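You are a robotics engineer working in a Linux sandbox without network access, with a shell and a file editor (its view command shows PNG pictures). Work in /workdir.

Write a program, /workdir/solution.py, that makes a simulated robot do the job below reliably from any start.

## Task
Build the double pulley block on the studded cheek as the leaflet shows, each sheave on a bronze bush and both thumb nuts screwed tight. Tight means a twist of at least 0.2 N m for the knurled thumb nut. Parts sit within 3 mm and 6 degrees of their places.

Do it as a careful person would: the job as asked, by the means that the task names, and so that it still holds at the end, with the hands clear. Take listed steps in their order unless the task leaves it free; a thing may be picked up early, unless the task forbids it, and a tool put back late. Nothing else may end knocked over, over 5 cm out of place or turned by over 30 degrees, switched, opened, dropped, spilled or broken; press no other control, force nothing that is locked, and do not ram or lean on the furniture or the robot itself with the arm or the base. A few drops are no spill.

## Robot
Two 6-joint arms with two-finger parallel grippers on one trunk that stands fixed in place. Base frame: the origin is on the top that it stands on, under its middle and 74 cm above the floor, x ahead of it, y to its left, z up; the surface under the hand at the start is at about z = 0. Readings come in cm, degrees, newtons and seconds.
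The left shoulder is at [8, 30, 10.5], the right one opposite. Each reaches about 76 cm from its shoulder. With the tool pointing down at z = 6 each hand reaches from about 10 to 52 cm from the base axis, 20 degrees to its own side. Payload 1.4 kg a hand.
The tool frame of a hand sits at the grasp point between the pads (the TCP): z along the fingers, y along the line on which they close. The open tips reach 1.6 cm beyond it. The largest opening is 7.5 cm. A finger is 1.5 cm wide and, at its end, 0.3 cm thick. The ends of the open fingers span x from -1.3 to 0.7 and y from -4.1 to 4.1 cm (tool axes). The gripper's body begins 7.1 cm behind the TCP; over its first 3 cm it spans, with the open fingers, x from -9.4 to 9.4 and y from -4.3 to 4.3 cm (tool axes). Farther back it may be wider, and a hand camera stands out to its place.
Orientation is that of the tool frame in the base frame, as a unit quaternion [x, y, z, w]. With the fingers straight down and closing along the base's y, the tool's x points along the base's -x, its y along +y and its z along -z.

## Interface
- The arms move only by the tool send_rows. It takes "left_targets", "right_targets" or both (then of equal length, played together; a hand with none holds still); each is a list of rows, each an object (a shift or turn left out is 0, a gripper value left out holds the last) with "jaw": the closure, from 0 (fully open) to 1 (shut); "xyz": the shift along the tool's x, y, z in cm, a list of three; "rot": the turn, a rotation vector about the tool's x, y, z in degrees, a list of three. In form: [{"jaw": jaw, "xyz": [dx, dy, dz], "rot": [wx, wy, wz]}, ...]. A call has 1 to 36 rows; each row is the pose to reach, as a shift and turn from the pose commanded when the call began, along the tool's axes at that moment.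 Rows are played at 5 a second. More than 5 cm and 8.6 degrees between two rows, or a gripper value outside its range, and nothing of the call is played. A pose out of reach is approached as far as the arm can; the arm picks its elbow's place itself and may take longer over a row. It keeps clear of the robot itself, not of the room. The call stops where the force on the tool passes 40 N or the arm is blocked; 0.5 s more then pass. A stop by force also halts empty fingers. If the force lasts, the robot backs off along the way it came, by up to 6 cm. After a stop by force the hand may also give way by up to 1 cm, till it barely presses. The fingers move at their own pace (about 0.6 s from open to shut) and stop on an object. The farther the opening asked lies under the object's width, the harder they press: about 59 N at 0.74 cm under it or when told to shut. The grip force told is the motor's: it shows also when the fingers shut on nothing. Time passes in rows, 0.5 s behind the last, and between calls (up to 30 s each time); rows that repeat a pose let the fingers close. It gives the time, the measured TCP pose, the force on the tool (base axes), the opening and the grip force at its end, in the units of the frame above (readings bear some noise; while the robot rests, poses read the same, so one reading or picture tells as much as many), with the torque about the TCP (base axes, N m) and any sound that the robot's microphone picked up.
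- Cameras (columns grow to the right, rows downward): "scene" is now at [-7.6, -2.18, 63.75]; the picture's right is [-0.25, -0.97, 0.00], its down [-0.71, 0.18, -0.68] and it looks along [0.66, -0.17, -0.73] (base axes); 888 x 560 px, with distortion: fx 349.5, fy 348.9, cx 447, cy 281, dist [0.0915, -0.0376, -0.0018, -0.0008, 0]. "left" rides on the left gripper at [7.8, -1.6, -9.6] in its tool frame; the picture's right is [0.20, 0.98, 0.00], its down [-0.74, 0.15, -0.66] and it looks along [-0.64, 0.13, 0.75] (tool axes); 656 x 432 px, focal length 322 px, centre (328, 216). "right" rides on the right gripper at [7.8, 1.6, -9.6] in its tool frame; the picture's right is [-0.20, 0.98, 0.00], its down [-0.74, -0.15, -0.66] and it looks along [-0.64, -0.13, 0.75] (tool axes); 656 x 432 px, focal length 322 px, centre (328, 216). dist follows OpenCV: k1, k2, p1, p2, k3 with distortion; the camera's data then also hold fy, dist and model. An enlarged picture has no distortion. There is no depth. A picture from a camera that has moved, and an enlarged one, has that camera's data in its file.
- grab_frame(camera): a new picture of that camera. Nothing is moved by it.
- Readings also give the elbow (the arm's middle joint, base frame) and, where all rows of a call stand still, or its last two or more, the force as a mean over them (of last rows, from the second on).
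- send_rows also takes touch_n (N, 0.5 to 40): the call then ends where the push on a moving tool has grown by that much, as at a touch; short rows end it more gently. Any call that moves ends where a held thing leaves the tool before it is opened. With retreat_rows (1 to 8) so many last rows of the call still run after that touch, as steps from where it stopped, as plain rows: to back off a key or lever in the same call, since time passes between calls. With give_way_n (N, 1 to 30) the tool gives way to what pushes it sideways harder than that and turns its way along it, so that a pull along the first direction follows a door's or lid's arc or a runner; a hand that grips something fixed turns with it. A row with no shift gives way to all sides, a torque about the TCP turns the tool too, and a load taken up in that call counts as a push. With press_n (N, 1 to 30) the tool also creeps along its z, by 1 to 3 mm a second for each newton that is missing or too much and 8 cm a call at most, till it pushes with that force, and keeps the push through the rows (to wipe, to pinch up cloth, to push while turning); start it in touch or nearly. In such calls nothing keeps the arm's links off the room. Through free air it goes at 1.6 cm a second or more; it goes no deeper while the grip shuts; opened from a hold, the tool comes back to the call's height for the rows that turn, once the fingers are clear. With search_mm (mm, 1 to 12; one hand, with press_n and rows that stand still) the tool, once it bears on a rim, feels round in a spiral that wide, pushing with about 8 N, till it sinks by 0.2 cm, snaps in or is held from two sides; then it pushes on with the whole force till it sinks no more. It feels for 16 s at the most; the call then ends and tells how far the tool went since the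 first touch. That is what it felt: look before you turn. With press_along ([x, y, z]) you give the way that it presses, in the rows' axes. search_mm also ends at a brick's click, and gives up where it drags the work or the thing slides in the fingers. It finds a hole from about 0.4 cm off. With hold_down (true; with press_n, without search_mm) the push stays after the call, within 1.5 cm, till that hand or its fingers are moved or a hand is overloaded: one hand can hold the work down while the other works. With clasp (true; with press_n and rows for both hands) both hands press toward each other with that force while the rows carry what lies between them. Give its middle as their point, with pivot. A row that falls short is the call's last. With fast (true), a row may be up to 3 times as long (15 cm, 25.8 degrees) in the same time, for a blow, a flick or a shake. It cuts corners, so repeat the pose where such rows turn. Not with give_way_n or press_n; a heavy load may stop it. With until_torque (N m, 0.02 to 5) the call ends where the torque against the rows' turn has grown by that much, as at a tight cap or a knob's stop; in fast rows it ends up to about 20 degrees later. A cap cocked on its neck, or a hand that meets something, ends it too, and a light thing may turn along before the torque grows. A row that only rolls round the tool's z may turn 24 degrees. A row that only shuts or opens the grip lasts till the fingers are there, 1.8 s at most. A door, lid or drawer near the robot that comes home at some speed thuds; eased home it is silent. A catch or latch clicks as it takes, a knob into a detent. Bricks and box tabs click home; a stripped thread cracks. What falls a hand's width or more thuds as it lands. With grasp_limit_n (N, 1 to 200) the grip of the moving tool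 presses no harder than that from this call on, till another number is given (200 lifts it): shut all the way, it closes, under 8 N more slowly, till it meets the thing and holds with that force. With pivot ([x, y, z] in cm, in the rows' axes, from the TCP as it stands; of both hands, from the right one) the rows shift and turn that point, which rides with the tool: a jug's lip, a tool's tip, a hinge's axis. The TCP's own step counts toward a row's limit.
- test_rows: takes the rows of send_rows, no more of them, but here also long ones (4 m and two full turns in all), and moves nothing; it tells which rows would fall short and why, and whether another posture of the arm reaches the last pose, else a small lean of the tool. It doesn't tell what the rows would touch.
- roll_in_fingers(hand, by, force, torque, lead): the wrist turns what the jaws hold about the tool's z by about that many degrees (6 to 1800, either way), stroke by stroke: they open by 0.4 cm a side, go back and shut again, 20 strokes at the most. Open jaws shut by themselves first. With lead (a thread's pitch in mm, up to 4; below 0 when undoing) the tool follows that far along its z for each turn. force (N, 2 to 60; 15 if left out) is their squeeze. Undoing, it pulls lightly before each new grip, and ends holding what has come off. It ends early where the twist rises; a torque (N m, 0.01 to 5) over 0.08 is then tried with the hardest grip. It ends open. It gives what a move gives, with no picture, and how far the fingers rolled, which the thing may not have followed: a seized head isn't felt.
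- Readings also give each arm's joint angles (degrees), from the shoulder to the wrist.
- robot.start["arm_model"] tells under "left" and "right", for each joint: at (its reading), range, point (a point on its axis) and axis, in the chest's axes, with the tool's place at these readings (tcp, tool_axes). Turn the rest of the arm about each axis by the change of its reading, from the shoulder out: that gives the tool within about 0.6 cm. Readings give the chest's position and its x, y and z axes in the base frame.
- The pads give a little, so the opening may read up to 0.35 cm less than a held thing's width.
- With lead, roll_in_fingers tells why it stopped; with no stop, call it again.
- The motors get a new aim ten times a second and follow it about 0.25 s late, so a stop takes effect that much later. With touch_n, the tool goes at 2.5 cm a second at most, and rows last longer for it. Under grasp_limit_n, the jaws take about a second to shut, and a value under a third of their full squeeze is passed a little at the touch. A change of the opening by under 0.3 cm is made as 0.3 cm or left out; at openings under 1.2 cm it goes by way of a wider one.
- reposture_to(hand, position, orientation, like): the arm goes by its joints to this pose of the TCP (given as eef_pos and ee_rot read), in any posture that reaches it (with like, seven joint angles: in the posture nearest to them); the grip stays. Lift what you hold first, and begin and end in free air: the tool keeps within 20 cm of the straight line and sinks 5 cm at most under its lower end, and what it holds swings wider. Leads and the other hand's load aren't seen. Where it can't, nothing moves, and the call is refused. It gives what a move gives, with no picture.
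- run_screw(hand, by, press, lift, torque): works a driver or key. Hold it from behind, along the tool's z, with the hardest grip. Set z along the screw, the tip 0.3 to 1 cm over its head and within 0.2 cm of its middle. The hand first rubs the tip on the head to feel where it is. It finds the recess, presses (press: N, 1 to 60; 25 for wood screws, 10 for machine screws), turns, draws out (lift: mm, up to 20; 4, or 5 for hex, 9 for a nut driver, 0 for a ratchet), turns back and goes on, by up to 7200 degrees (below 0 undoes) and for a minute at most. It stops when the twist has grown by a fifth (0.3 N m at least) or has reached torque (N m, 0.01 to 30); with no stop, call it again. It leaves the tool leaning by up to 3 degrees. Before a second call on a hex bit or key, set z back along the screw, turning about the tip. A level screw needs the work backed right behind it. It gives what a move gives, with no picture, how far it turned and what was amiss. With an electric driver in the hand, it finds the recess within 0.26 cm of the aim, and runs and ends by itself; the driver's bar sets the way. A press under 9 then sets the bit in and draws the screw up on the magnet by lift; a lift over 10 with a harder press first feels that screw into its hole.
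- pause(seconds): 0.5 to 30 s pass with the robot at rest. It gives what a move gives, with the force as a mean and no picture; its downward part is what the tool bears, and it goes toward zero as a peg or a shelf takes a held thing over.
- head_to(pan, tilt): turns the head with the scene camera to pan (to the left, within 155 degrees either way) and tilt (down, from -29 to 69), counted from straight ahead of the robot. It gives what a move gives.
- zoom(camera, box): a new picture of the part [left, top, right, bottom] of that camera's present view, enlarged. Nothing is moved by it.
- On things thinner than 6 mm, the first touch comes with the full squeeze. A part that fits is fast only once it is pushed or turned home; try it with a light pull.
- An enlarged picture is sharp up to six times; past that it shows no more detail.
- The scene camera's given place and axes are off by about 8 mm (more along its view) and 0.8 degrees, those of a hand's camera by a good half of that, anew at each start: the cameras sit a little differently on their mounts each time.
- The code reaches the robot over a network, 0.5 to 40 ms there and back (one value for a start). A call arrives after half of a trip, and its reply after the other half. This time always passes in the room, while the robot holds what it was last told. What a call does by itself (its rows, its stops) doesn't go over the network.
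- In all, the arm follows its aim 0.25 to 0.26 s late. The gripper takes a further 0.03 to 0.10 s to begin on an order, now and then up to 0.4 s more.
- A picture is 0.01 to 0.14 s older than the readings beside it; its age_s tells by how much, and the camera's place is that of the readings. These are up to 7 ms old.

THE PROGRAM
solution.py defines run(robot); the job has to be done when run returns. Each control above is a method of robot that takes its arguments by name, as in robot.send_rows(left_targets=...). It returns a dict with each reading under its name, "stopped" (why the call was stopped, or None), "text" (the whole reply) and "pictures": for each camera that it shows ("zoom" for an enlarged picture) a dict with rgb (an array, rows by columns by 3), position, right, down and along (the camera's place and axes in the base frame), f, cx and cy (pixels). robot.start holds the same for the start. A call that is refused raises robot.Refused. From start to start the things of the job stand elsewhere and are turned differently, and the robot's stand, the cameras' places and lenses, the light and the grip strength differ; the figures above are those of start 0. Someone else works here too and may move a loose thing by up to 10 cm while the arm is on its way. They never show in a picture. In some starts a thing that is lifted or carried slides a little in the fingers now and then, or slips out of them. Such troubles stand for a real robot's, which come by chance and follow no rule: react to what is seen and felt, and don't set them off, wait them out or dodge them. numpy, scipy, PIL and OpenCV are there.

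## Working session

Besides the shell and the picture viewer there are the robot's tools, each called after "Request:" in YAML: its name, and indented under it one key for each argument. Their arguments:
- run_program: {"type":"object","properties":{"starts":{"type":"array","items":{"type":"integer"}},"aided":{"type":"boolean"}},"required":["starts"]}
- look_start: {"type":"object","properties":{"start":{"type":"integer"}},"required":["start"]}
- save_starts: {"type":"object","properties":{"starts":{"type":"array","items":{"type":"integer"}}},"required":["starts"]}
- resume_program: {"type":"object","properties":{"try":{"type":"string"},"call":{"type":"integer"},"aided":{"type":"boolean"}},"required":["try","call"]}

Start 0 reads:
time: 0.0
left_eef_pos: [39.73, 29.65, 11.66]
left_ee_rot: [0.0, 1.0, -0.002, -0.006]
left_ft_force: [0.1, 0.1, 0.2]
left_moment: [0.02, 0.02, -0.02]
left_opening: 7.49
left_grasp_force: 0.1
left_joint angles: [0.4, 25.2, 0.0, 75.8, 79.8, 89.8, 0.4]
left_elbow: [19.19, 29.9, 34.39]
right_eef_pos: [39.66, -29.67, 12.2]
right_ee_rot: [0.0, 1.0, 0.002, -0.013]
right_ft_force: [0.2, -0.5, -0.7]
right_moment: [0.03, 0.02, 0.0]
right_opening: 7.49
right_grasp_force: 0.0
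right_joint angles: [0.4, 25.9, 0.0, 73.7, 81.9, 89.8, 0.4]
right_elbow: [19.5, -29.91, 34.2]
chest position: [0.01, 0.02, 10.48]
chest axes: [[1.0, 0.0, 0.0], [0.0, 1.0, 0.0], [0.0, 0.0, 1.0]]
head pan, tilt: [-14.5, 47.0]
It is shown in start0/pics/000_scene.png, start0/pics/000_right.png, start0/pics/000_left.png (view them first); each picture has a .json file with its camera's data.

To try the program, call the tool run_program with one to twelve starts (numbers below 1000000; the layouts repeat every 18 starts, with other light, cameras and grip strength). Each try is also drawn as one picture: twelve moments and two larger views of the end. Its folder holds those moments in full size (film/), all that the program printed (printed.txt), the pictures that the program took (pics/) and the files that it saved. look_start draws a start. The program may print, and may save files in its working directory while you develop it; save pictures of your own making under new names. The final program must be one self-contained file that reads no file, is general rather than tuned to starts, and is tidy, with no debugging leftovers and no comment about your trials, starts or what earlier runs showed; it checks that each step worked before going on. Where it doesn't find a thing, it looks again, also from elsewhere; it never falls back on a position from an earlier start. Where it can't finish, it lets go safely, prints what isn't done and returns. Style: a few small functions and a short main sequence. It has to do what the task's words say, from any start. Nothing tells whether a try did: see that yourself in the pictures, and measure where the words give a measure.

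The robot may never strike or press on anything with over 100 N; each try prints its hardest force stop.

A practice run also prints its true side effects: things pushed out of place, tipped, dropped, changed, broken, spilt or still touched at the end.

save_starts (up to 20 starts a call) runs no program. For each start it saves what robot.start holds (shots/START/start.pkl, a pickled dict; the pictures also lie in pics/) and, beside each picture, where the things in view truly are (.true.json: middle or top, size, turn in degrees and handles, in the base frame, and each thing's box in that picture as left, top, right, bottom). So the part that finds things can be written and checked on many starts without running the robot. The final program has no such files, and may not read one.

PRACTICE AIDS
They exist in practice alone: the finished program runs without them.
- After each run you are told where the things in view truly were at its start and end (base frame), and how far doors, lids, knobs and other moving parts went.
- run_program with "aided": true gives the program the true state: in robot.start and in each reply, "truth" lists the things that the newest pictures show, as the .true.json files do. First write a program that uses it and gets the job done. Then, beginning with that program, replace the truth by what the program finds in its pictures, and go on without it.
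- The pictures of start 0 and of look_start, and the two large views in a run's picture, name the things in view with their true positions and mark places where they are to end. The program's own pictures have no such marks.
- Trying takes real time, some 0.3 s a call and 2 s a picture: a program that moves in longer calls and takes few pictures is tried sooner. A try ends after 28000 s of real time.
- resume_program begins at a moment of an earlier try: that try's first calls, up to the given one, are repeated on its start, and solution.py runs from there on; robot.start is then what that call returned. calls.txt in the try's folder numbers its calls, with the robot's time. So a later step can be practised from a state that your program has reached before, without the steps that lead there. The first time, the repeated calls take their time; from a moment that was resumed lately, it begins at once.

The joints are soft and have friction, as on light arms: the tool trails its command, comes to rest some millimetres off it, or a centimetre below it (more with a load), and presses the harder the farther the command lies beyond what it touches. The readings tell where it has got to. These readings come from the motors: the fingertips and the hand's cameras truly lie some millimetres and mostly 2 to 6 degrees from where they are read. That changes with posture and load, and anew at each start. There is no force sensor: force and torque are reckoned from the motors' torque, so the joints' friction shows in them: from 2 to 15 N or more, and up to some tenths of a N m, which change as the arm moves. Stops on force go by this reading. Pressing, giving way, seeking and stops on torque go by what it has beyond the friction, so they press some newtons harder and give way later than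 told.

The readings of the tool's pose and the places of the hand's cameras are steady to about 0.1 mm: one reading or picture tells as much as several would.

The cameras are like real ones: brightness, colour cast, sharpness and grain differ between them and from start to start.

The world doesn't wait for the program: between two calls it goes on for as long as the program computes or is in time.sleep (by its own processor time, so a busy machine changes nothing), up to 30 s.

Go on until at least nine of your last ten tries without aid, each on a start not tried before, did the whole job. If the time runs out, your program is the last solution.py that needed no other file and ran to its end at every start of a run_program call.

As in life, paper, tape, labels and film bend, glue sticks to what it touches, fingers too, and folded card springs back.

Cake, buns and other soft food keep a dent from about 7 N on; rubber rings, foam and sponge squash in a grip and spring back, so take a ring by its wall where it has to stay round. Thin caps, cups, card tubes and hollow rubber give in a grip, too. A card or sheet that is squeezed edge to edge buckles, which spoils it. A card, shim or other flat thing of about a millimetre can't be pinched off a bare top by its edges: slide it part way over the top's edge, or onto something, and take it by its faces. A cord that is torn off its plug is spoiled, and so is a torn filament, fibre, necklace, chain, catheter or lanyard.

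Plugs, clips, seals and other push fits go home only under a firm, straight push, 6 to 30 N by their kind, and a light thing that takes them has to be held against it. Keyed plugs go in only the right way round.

```bash
cd /workdir; ls -laR . | head -60; cat start0/pics/*.json; nproc; free -g; python3 -c "import sys,numpy,scipy,cv2;print(sys.version,numpy.__version__,scipy.__version__,cv2.__version__)"
```

```text
.:
total 16
drwxr-xr-x  4 agent agent 4096 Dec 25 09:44 .
drwxr-xr-x 22 root  root  4096 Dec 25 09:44 ..
drwxr-xr-x  2 agent agent 4096 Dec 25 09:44 pics
drwxr-xr-x  3 agent agent 4096 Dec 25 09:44 start0

./pics:
total 8
drwxr-xr-x 2 agent agent 4096 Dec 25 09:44 .
drwxr-xr-x 4 agent agent 4096 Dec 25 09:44 ..

./start0:
total 12
drwxr-xr-x 3 agent agent 4096 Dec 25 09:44 .
drwxr-xr-x 4 agent agent 4096 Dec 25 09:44 ..
drwxr-xr-x 2 agent agent 4096 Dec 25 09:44 pics

./start0/pics:
total 1416
drwxr-xr-x 2 agent agent   4096 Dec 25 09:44 .
drwxr-xr-x 3 agent agent   4096 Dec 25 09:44 ..
-rw-r--r-- 1 agent agent    195 Jan  1  1970 000_left.json
-rw-r--r-- 1 agent agent 352734 Jan  1  1970 000_left.png
-rw-r--r-- 1 agent agent    195 Jan  1  1970 000_right.json
-rw-r--r-- 1 agent agent 386627 Jan  1  1970 000_right.png
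-rw-r--r-- 1 agent agent    274 Jan  1  1970 000_scene.json
-rw-r--r-- 1 agent agent 683933 Jan  1  1970 000_scene.png
{"position": [31.99, 28.13, 21.37], "right": [-0.2031, 0.9792, -0.0008], "down": [0.7458, 0.1553, 0.6478], "along": [0.6344, 0.131, -0.7618], "f": 321.5, "cx": 328.0, "cy": 216.0, "age_s": 0.026}{"position": [32.1, -28.22, 22.01], "right": [0.2026, 0.9793, -0.0013], "down": [0.7552, -0.1554, 0.6369], "along": [0.6235, -0.13, -0.7709], "f": 321.5, "cx": 328.0, "cy": 216.0, "age_s": 0.045}{"position": [-7.6, -2.18, 63.75], "right": [-0.2511, -0.968, 0.0], "down": [-0.7083, 0.1837, -0.6816], "along": [0.6597, -0.1711, -0.7317], "f": 349.5, "cx": 447.0, "cy": 281.0, "fy": 348.9, "dist": [0.0915, -0.0376, -0.0018, -0.0008, 0], "model": "radial", "age_s": 0.021}2
               total        used        free      shared  buff/cache   available
Mem:               3           0           3           0           0           3
Swap:              0           0           0
3.13.15 (main, Aug  5 2026, 12:25:43) [GCC 15.3.0] 2.3.5 1.16.1 4.12.0
```

View /workdir/start0/pics/000_scene.png

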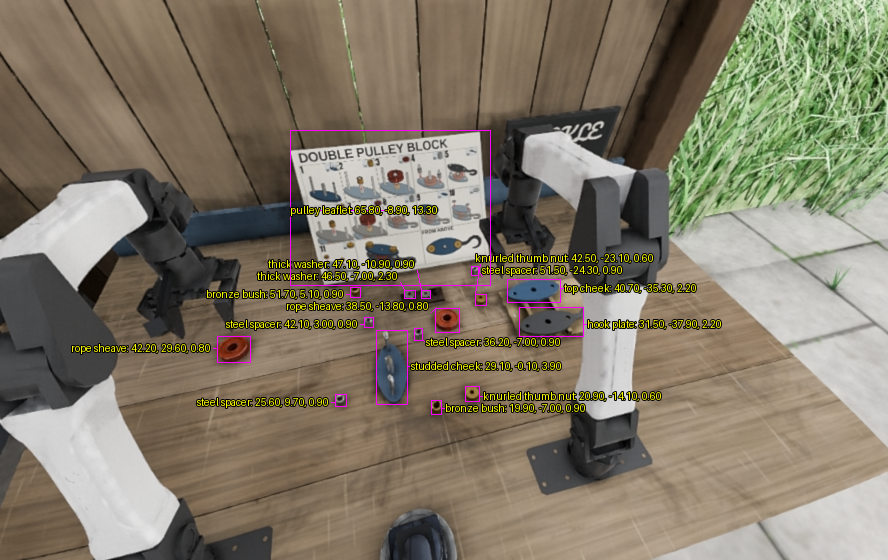

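View /workdir/start0/pics/000_right.png

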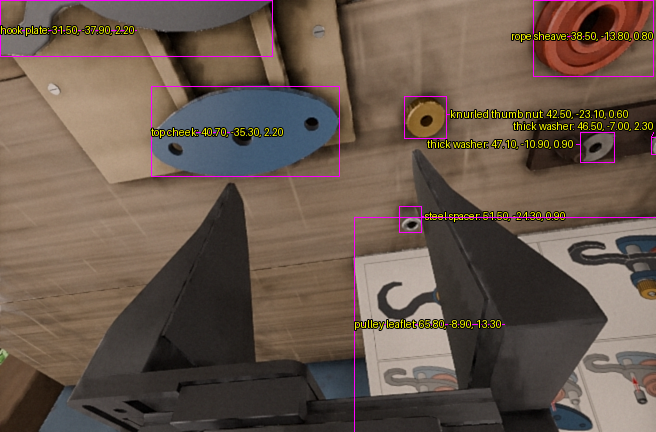

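View /workdir/start0/pics/000_left.png

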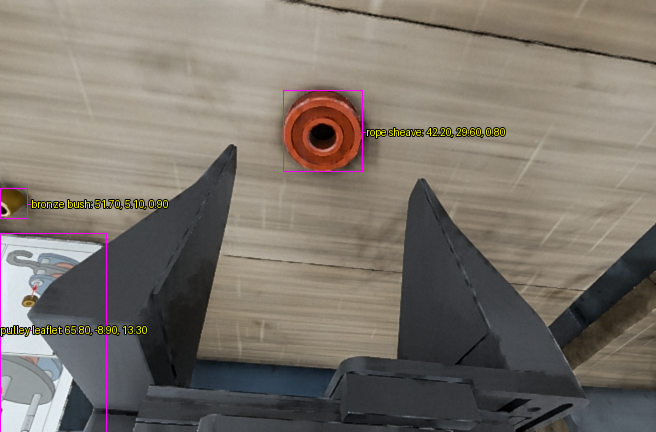

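Request:
save_starts:
  starts: [0,1,2,3,4,5,6,7,8,9,10,11,12,13,14,15,16,17]

```text
shots/0: start.pkl, pics/000_scene.true.json, pics/000_right.true.json, pics/000_left.true.json
shots/1: start.pkl, pics/000_scene.true.json, pics/000_right.true.json, pics/000_left.true.json
shots/2: start.pkl, pics/000_scene.true.json, pics/000_right.true.json, pics/000_left.true.json
shots/3: start.pkl, pics/000_scene.true.json, pics/000_right.true.json, pics/000_left.true.json
shots/4: start.pkl, pics/000_scene.true.json, pics/000_right.true.json, pics/000_left.true.json
shots/5: start.pkl, pics/000_scene.true.json, pics/000_right.true.json, pics/000_left.true.json
shots/6: start.pkl, pics/000_scene.true.json, pics/000_right.true.json, pics/000_left.true.json
shots/7: start.pkl, pics/000_scene.true.json, pics/000_right.true.json, pics/000_left.true.json
shots/8: start.pkl, pics/000_scene.true.json, pics/000_right.true.json, pics/000_left.true.json
shots/9: start.pkl, pics/000_scene.true.json, pics/000_right.true.json, pics/000_left.true.json
shots/10: start.pkl, pics/000_scene.true.json, pics/000_right.true.json, pics/000_left.true.json
shots/11: start.pkl, pics/000_scene.true.json, pics/000_right.true.json, pics/000_left.true.json
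shots/12: start.pkl, pics/000_scene.true.json, pics/000_right.true.json, pics/000_left.true.json
shots/13: start.pkl, pics/000_scene.true.json, pics/000_right.true.json, pics/000_left.true.json
shots/14: start.pkl, pics/000_scene.true.json, pics/000_right.true.json, pics/000_left.true.json
shots/15: start.pkl, pics/000_scene.true.json, pics/000_right.true.json, pics/000_left.true.json
shots/16: start.pkl, pics/000_scene.true.json, pics/000_right.true.json, pics/000_left.true.json
shots/17: start.pkl, pics/000_scene.true.json, pics/000_right.true.json, pics/000_left.true.json
```

```bash
cd /workdir; cat > solution.py <<'E'
import pickle
def run(robot):
    print(robot.start.keys())
    for k,v in robot.start.items():
        if k!='pictures': print(k, v)
    print([m for m in dir(robot) if not m.startswith('_')])
    r=robot.zoom(camera="scene", box=[285,125,495,290]); print(r['text']); print({k:v for k,v in r['pictures']['zoom'].items() if k!='rgb'}, r['pictures']['zoom']['rgb'].shape)
    r=robot.zoom(camera="scene", box=[290,130,400,215])
    r=robot.zoom(camera="scene", box=[380,130,490,215])
    r=robot.zoom(camera="scene", box=[295,195,405,285])
    r=robot.zoom(camera="scene", box=[385,190,495,280])
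    r=robot.zoom(camera="scene", box=[320,270,600,430])
    r=robot.zoom(camera="scene", box=[340,320,460,420])
E
```

```text
(no output)
```

Request:
run_program:
  starts: [0]
  aided: true

```text
start 0: the program ran to its end; ended at 1 s after 7 calls; force stops 0; side effects: none; picture: runs/002_start0/film.png
truly, at the start (base frame, cm): studded cheek middle [29.1, -0.1, 3.9], turned 178.0 degrees; hook plate middle [31.5, -37.9, 2.2], turned -90.0 degrees; top cheek middle [40.7, -35.3, 2.2], turned -90.0 degrees; bronze bush middle [19.9, -7.0, 0.9], turned 19.0 degrees; rope sheave middle [38.5, -13.8, 0.8], turned -9.0 degrees; steel spacer middle [51.5, -24.3, 0.9], turned -141.0 degrees; steel spacer middle [25.6, 9.7, 0.9], turned 48.0 degrees; bronze bush middle [51.7, 5.1, 0.9], turned 147.0 degrees; rope sheave middle [42.2, 29.6, 0.8], turned -131.0 degrees; steel spacer middle [42.1, 3.0, 0.9], turned -108.0 degrees; steel spacer middle [36.2, -7.0, 0.9], turned 90.0 degrees; thick washer middle [46.5, -7.0, 2.3], turned -90.0 degrees; thick washer middle [47.1, -10.9, 0.9], turned -89.0 degrees; knurled thumb nut middle [20.9, -14.1, 0.6], turned -69.0 degrees; knurled thumb nut middle [42.5, -23.1, 0.6], turned 21.0 degrees; pulley leaflet middle [65.8, -8.9, 13.3], turned -90.0 degrees
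truly, at the end (base frame, cm): studded cheek middle [29.1, -0.1, 3.9], turned 178.0 degrees; hook plate middle [31.5, -37.9, 2.2], turned -90.0 degrees; top cheek middle [40.7, -35.3, 2.2], turned -90.0 degrees; bronze bush middle [19.9, -7.0, 0.9], turned 19.0 degrees; rope sheave middle [38.5, -13.8, 0.8], turned -9.0 degrees; steel spacer middle [51.5, -24.3, 0.9], turned -141.0 degrees; steel spacer middle [25.6, 9.7, 0.9], turned 48.0 degrees; bronze bush middle [51.7, 5.1, 0.9], turned 147.0 degrees; rope sheave middle [42.2, 29.6, 0.8], turned -131.0 degrees; steel spacer middle [42.1, 3.0, 0.9], turned -108.0 degrees; steel spacer middle [36.2, -7.0, 0.9], turned 90.0 degrees; thick washer middle [46.5, -7.0, 2.3], turned -90.0 degrees; thick washer middle [47.1, -10.9, 0.9], turned -89.0 degrees; knurled thumb nut middle [20.9, -14.1, 0.6], turned -69.0 degrees; knurled thumb nut middle [42.5, -23.1, 0.6], turned 21.0 degrees; pulley leaflet middle [65.8, -8.9, 13.3], turned -90.0 degrees
 'steel spacer', 'centre': [36.2, -7.0, 0.9], 'size': [1.6, 1.6, 1.8], 'yaw': 90.0, 'tilt': 0, 'foot_top_z': [0.0, 1.8]}, {'name': 'thick washer', 'centre': [46.5, -7.0, 2.3], 'size': [2.3, 2.3, 0.2], 'yaw': -90.0, 'tilt': 0, 'foot_top_z': [2.2, 2.5]}, {'name': 'thick washer', 'centre': [47.1, -10.9, 0.9], 'size': [2.3, 2.3, 0.2], 'yaw': -89.0, 'tilt': 0, 'foot_top_z': [0.8, 1.1]}, {'name': 'knurled thumb nut', 'centre': [20.9, -14.1, 0.6], 'size': [2.6, 2.6, 1.2], 'yaw': -69.0, 'tilt': 0, 'foot_top_z': [0.0, 1.2]}, {'name': 'knurled thumb nut', 'centre': [42.5, -23.1, 0.6], 'size': [2.6, 2.6, 1.2], 'yaw': 21.0, 'tilt': 0, 'foot_top_z': [0.0, 1.2]}, {'name': 'pulley leaflet', 'centre': [65.8, -8.9, 13.3], 'size': [42.0, 19.3, 26.5], 'yaw': -90.0, 'tilt': 0, 'foot_top_z': [0.0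, 26.5]}]
arm_model {'left': {'at': [0.4, 25.18, 0.0, 75.76, 79.75, 89.78, 0.42], 'range': [[-148.0, 173.0], [-88.0, 118.0], [0.0, 0.0], [2.0, 175.0], [-88.0, 88.0], [2.0, 178.0], [-118.0, 118.0]], 'point': [[6.0, 30.0, -4.09], [8.0, 29.98, 0.0], [8.0, 29.98, 0.0], [19.23, 29.91, 23.89], [44.43, 29.73, 25.13], [48.29, 29.71, 17.69], [44.29, 29.72, 14.2]], 'axis': [[0.0, 0.0, -1.0], [0.0069, 1.0, 0.0], [0.0, 0.0, 0.0], [0.0069, 1.0, 0.0], [0.0069, 1.0, 0.0], [0.9999, -0.0069, -0.0122], [0.0122, 0.0037, 0.9999]], 'slides': [False, False, False, False, False, False, False], 'tcp': [39.73, 29.67, 1.16], 'tool_axes': [[-0.9999, -0.0005, 0.0122], [-0.0005, 1.0, -0.0037], [-0.0122, -0.0037, -0.9999]]}, 'right': {'at': [0.41, 25.92, 0.0, 73.68, 81.92, 89.79, 0.39], 'range': [[-148.0, 173.0], [-88.0, 118.0], [0.0, 0.0], [2.0, 175.0], [-88.0, 88.0], [2.0, 178.0], [-118.0, 118.0]], 'point': [[6.0, -30.0, -4.09], [8.0, -29.98, 0.0], [8.0, -29.98, 0.0], [19.54, -29.9, 23.75], [44.69, -29.72, 25.58], [48.45, -29.69, 18.08], [44.41, -29.71, 14.66]], 'axis': [[0.0, 0.0, 1.0], [-0.0072, 1.0, 0.0], [0.0, 0.0, 0.0], [-0.0072, 1.0, 0.0], [-0.0072, 1.0, 0.0], [-0.9996, -0.0072, 0.0264], [-0.0264, 0.0035, -0.9996]], 'slides': [False, False, False, False, False, False, False], 'tcp': [39.66, -29.66, 1.68], 'tool_axes': [[-0.9997, -0.0005, 0.0264], [-0.0004, 1.0, 0.0035], [-0.0264, 0.0035, -0.9996]]}}
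['Refused', 'start']
3.47 times; it has an f, cx and cy of its own
{'position': array([-7.6 , -2.18, 63.75]), 'right': array([-0.2511, -0.968 ,  0.    ]), 'down': array([-0.7083,  0.1837, -0.6816]), 'along': array([ 0.6597, -0.1711, -0.7317]), 'f': 1211.1, 'cx': 636.5, 'cy': 530.8, 'age_s': 0.044} (562, 888, 3)
```

```bash
cd /workdir; ls -R runs | head -50; cat runs/002_start0/printed.txt | cut -c1-3000; cat runs/002_start0/calls.txt; cat shots/0/pics/000_scene.true.json
```

```text
runs:
002_start0

runs/002_start0:
calls.txt
film
film.png
pics
printed.txt
solution.py

runs/002_start0/film:
00_0s.png
01_0s.png
02_0s.png
03_0s.png
04_0s.png
05_0s.png
06_1s.png
07_1s.png
08_1s.png
09_1s.png
10_1s.png
11_1s.png

runs/002_start0/pics:
000_left.json
000_left.png
000_right.json
000_right.png
000_scene.json
000_scene.png
001_zoom.json
001_zoom.png
002_zoom.json
002_zoom.png
003_zoom.json
003_zoom.png
004_zoom.json
004_zoom.png
005_zoom.json
005_zoom.png
006_zoom.json
006_zoom.png
007_zoom.json
007_zoom.png
dict_keys(['stopped', 'text', 'time', 'left_eef_pos', 'left_ee_rot', 'left_ft_force', 'left_moment', 'left_opening', 'left_grasp_force', 'left_joint angles', 'left_elbow', 'right_eef_pos', 'right_ee_rot', 'right_ft_force', 'right_moment', 'right_opening', 'right_grasp_force', 'right_joint angles', 'right_elbow', 'chest position', 'chest axes', 'head pan, tilt', 'truth', 'pictures', 'arm_model'])
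stopped None
text time: 0.0
left_eef_pos: [39.73, 29.65, 11.66]
left_ee_rot: [0.0, 1.0, -0.002, -0.006]
left_ft_force: [0.1, 0.1, 0.2]
left_moment: [0.02, 0.02, -0.02]
left_opening: 7.49
left_grasp_force: 0.1
left_joint angles: [0.4, 25.2, 0.0, 75.8, 79.8, 89.8, 0.4]
left_elbow: [19.19, 29.9, 34.39]
right_eef_pos: [39.66, -29.67, 12.2]
right_ee_rot: [0.0, 1.0, 0.002, -0.013]
right_ft_force: [0.2, -0.5, -0.7]
right_moment: [0.03, 0.02, 0.0]
right_opening: 7.49
right_grasp_force: 0.0
right_joint angles: [0.4, 25.9, 0.0, 73.7, 81.9, 89.8, 0.4]
right_elbow: [19.5, -29.91, 34.2]
chest position: [0.01, 0.02, 10.48]
chest axes: [[1.0, 0.0, 0.0], [0.0, 1.0, 0.0], [0.0, 0.0, 1.0]]
head pan, tilt: [-14.5, 47.0]
time 0.0
left_eef_pos [39.73, 29.65, 11.66]
left_ee_rot [0.0, 1.0, -0.002, -0.006]
left_ft_force [0.1, 0.1, 0.2]
left_moment [0.02, 0.02, -0.02]
left_opening 7.49
left_grasp_force 0.1
left_joint angles [0.4, 25.2, 0.0, 75.8, 79.8, 89.8, 0.4]
left_elbow [19.19, 29.9, 34.39]
right_eef_pos [39.66, -29.67, 12.2]
right_ee_rot [0.0, 1.0, 0.002, -0.013]
right_ft_force [0.2, -0.5, -0.7]
right_moment [0.03, 0.02, 0.0]
right_opening 7.49
right_grasp_force 0.0
right_joint angles [0.4, 25.9, 0.0, 73.7, 81.9, 89.8, 0.4]
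right_elbow [19.5, -29.91, 34.2]
chest position [0.01, 0.02, 10.48]
chest axes [[1.0, 0.0, 0.0], [0.0, 1.0, 0.0], [0.0, 0.0, 1.0]]
head pan, tilt [-14.5, 47.0]
truth [{'name': 'studded cheek', 'centre': [29.1, -0.1, 3.9], 'size': [12.8, 5.9, 7.7], 'yaw': 178.0, 'tilt': 0, 'foot_top_z': [0.0, 7.7]}, {'name': 'hook plate', 'centre': [31.5, -37.9, 2.2], 'size': [19.7, 5.9, 0.8], 'yaw': -90.0, 'tilt': 0, 'foot_top_z': [1.8, 2.6]}, {'name': 'top cheek', 'centre': [40.7, -35.3, 2.2], 'size': [12.8, 5.9, 0.8], 'yaw': -90.0, 'tilt': 0, 'foot_top_z': [1.8, 2.6]}, {'name': 'bronze bush', 'centre': [19.9, -7.0, 0.9], 'size': [1.8, 1.7, 1.8], 'yaw': 19.0, 'tilt': 0, 'foot_top_z': [0.0, 1.8]}, {'name': 'rope sheave', 'centre': [38.5, -13.8, 0.8], 'size': [5.3, 5.3, 1.6], 'yaw': -9.0, 'tilt': 0, 'foot_top_z': [0.0, 1.7]}, {'name': 'steel spacer', 'centre': [51.5, -24.3, 0.9], 'size': [1.6, 1.6, 1.8], 'yaw': -141.0, 'tilt': 0, 'foot_top_z': [0.0, 1.8]}, {'name': 'steel spacer', 'centre': [25.6, 9.7, 0.9], 'size': [1.6, 1.6, 1.8], 'yaw': 48.0, 'tilt': 0, 'foot_top_z': [0.0, 1.8]}, {'name': 'bronze bush', 'centre': [51.7, 5.1, 0.9], 'size': [1.8, 1.7, 1.8], 'yaw': 147.0, 'tilt': 0, 'foot_top_z': [0.0, 1.8]}, {'name': 'rope sheave', 'centre': [42.2, 29.6, 0.8], 'size': [5.3, 5.3, 1.6], 'yaw': -131.0, 'tilt': 0, 'foot_top_z': [0.0, 1.7]}, {'name': 'steel spacer', 'centre': [42.1, 3.0, 0.9], 'size': [1.6, 1.6, 1.8], 'yaw': -108.0, 'tilt': 0, 'foot_top_z': [0.0, 1.8]}, {'name': 'steel spacer', 'centre': [36.2, -7.0, 0.9], 'size': [1.6, 1.6, 1.8], 'yaw': 90.0, 'tilt': 0, 'foot_top_z': [0.0, 1.8]}, {'name': 'thick washer', 'centre': [46.5, -7.0, 2.3], 'size': [2.3, 2.3, 0.2], 'yaw': -90.0, 'tilt': 0, 'foot_top_z': [2.2, 2.5]}, {'name': 'thick washer', 'centre': [47.1, -10.9, 0.9], 'size': [2.3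, 2.3, 0.2], 'yaw': -89.0, 'tilt': 0, 'foot_top_z': [0.8, 1.1]}, {'name': 'knurled thumb nut', 'centre': [20.9, -14.1, 0.6], 'size': [2.6, 2.6, 1.2], 'yaw': -69.0, 'tilt': 0, 'foot_top_z': [0.0, 1.2]}, {'name': 'knurled thumb nut', 'centre': [42.5, -23.1, 0.6], 'size': [2.6, 2.6, 1.2], 'yaw': 21.0, 'tilt': 0, 'foot_top_z': [0.0, 1.2]}, {'name': 'pulley leaflet', 'centre': [65.8, -8.9, 13.3], 'size': [42.0, 19.3, 26.5], 'yaw': -90.0, 'tilt': 0, 'foot_top_z': [0.0, 26.5]}]
arm_model {'left': {'at': [0.4, 25.18, 0.0, 75.76, 79.75, 89.78, 0.42], 'range': [[-148.0, 173.0], [-88.0, 118.0], [0.0, 0.0], [2.0, 175.0], [-88.0, 88.0], [2.0, 178.0], [-118.0, 118.0]], 'point': [[6.0, 30.0, -4.09], [8.0, 29.98, 0.0], [8.0, 29.98, 0.0], [19.23, 29.91, 23.89], [44.43, 29.73, 25.13], [48.29, 29.71, 17.69], [44.29, 29.72, 14.2]], 'axis': [[0.0, 0.0, -1.0], [0.0069, 1.0, 0.0], [0.0, 0.0, 0.0], [0.0069, 1.0, 0.0], [0.0069, 1.0, 0.0], [0.9999, -0.0069, -0.0122], [0.0122, 0.0037, 0.9999]], 'slides': [False, False, False, False, False, False, False], 'tcp': [39.73, 29.67, 1.16], 'tool_axes': [[-0.9999, -0.0005, 0.0122], [-0.0005, 1.0, -0.0037], [-0.0122, -0.0037, -0.9999]]}, 'right': {'at': [0.41, 25.92, 0.0, 73.68, 81.92, 89.79, 0.39], 'range': [[-148.0, 173.0], [-88.0, 118.0], [0.0, 0.0], [2.0, 175.0], [-88.0, 88.0], [2.0, 178.0], [-118.0, 118.0]], 'point': [[6.0, -30.0, -4.09], [8.0, -29.98, 0.0], [8.0, -29.98, 0.0], [19.54, -29.9, 23.75], [44.69, -29.72, 25.58], [48.45, -29.69, 18.08], [44.41, -29.71, 14.66]], 'axis': [[0.0, 0.0, 1.0], [-0.0072, 1.0, 0.0], [0.0, 0.0, 0.0], [-0.0072, 1.0, 0.0], [-0.0072, 1.0, 0.0], [-0.9996, -0.0072, 0.0264], [-0.0264, 0.0035, -0.9996]], 'slides': [False, False, False, False, False, False, False], 'tcp': [39.66, -29.66, 1.68], 'tool_axes': [[-0.9997, -0.0005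, 0.0264], [-0.0004, 1.0, 0.0035], [-0.0264, 0.0035, -0.9996]]}}
['Refused', 'start']
3.47 times; it has an f, cx and cy of its own
{'position': array([-7.6 , -2.18, 63.75]), 'right': array([-0.2511, -0.968 ,  0.    ]), 'down': array([-0.7083,  0.1837, -0.6816]), 'along': array([ 0.6597, -0.1711, -0.7317]), 'f': 1211.1, 'cx': 636.5, 'cy': 530.8, 'age_s': 0.044} (562, 888, 3)
1 0.1 s zoom
2 0.2 s zoom
3 0.2 s zoom
4 0.3 s zoom
5 0.4 s zoom
6 0.4 s zoom
7 0.5 s zoom
{"time_s": 0.0, "things": [{"name": "studded cheek", "centre": [29.1, -0.1, 3.9], "size": [12.8, 5.9, 7.7], "yaw": 178.0, "tilt": 0, "foot_top_z": [0.0, 7.7], "box": [376, 330, 407, 404]}, {"name": "hook plate", "centre": [31.5, -37.9, 2.2], "size": [19.7, 5.9, 0.8], "yaw": -90.0, "tilt": 0, "foot_top_z": [1.8, 2.6], "box": [519, 307, 583, 336]}, {"name": "top cheek", "centre": [40.7, -35.3, 2.2], "size": [12.8, 5.9, 0.8], "yaw": -90.0, "tilt": 0, "foot_top_z": [1.8, 2.6], "box": [507, 279, 560, 302]}, {"name": "bronze bush", "centre": [19.9, -7.0, 0.9], "size": [1.8, 1.7, 1.8], "yaw": 19.0, "tilt": 0, "foot_top_z": [0.0, 1.8], "box": [431, 400, 441, 414]}, {"name": "rope sheave", "centre": [38.5, -13.8, 0.8], "size": [5.3, 5.3, 1.6], "yaw": -9.0, "tilt": 0, "foot_top_z": [0.0, 1.7], "box": [435, 308, 459, 332]}, {"name": "steel spacer", "centre": [51.5, -24.3, 0.9], "size": [1.6, 1.6, 1.8], "yaw": -141.0, "tilt": 0, "foot_top_z": [0.0, 1.8], "box": [471, 266, 478, 275]}, {"name": "steel spacer", "centre": [25.6, 9.7, 0.9], "size": [1.6, 1.6, 1.8], "yaw": 48.0, "tilt": 0, "foot_top_z": [0.0, 1.8], "box": [335, 394, 346, 406]}, {"name": "bronze bush", "centre": [51.7, 5.1, 0.9], "size": [1.8, 1.7, 1.8], "yaw": 147.0, "tilt": 0, "foot_top_z": [0.0, 1.8], "box": [350, 287, 360, 297]}, {"name": "rope sheave", "centre":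 [42.2, 29.6, 0.8], "size": [5.3, 5.3, 1.6], "yaw": -131.0, "tilt": 0, "foot_top_z": [0.0, 1.7], "box": [217, 336, 250, 362]}, {"name": "steel spacer", "centre": [42.1, 3.0, 0.9], "size": [1.6, 1.6, 1.8], "yaw": -108.0, "tilt": 0, "foot_top_z": [0.0, 1.8], "box": [364, 317, 373, 327]}, {"name": "steel spacer", "centre": [36.2, -7.0, 0.9], "size": [1.6, 1.6, 1.8], "yaw": 90.0, "tilt": 0, "foot_top_z": [0.0, 1.8], "box": [414, 328, 422, 340]}, {"name": "thick washer", "centre": [46.5, -7.0, 2.3], "size": [2.3, 2.3, 0.2], "yaw": -90.0, "tilt": 0, "foot_top_z": [2.2, 2.5], "box": [404, 290, 415, 298]}, {"name": "thick washer", "centre": [47.1, -10.9, 0.9], "size": [2.3, 2.3, 0.2], "yaw": -89.0, "tilt": 0, "foot_top_z": [0.8, 1.1], "box": [421, 290, 430, 298]}, {"name": "knurled thumb nut", "centre": [20.9, -14.1, 0.6], "size": [2.6, 2.6, 1.2], "yaw": -69.0, "tilt": 0, "foot_top_z": [0.0, 1.2], "box": [465, 386, 479, 401]}, {"name": "knurled thumb nut", "centre": [42.5, -23.1, 0.6], "size": [2.6, 2.6, 1.2], "yaw": 21.0, "tilt": 0, "foot_top_z": [0.0, 1.2], "box": [475, 294, 486, 305]}, {"name": "pulley leaflet", "centre": [65.8, -8.9, 13.3], "size": [42.0, 19.3, 26.5], "yaw": -90.0, "tilt": 0, "foot_top_z": [0.0, 26.5], "box": [290, 130, 490, 285]}]}
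```

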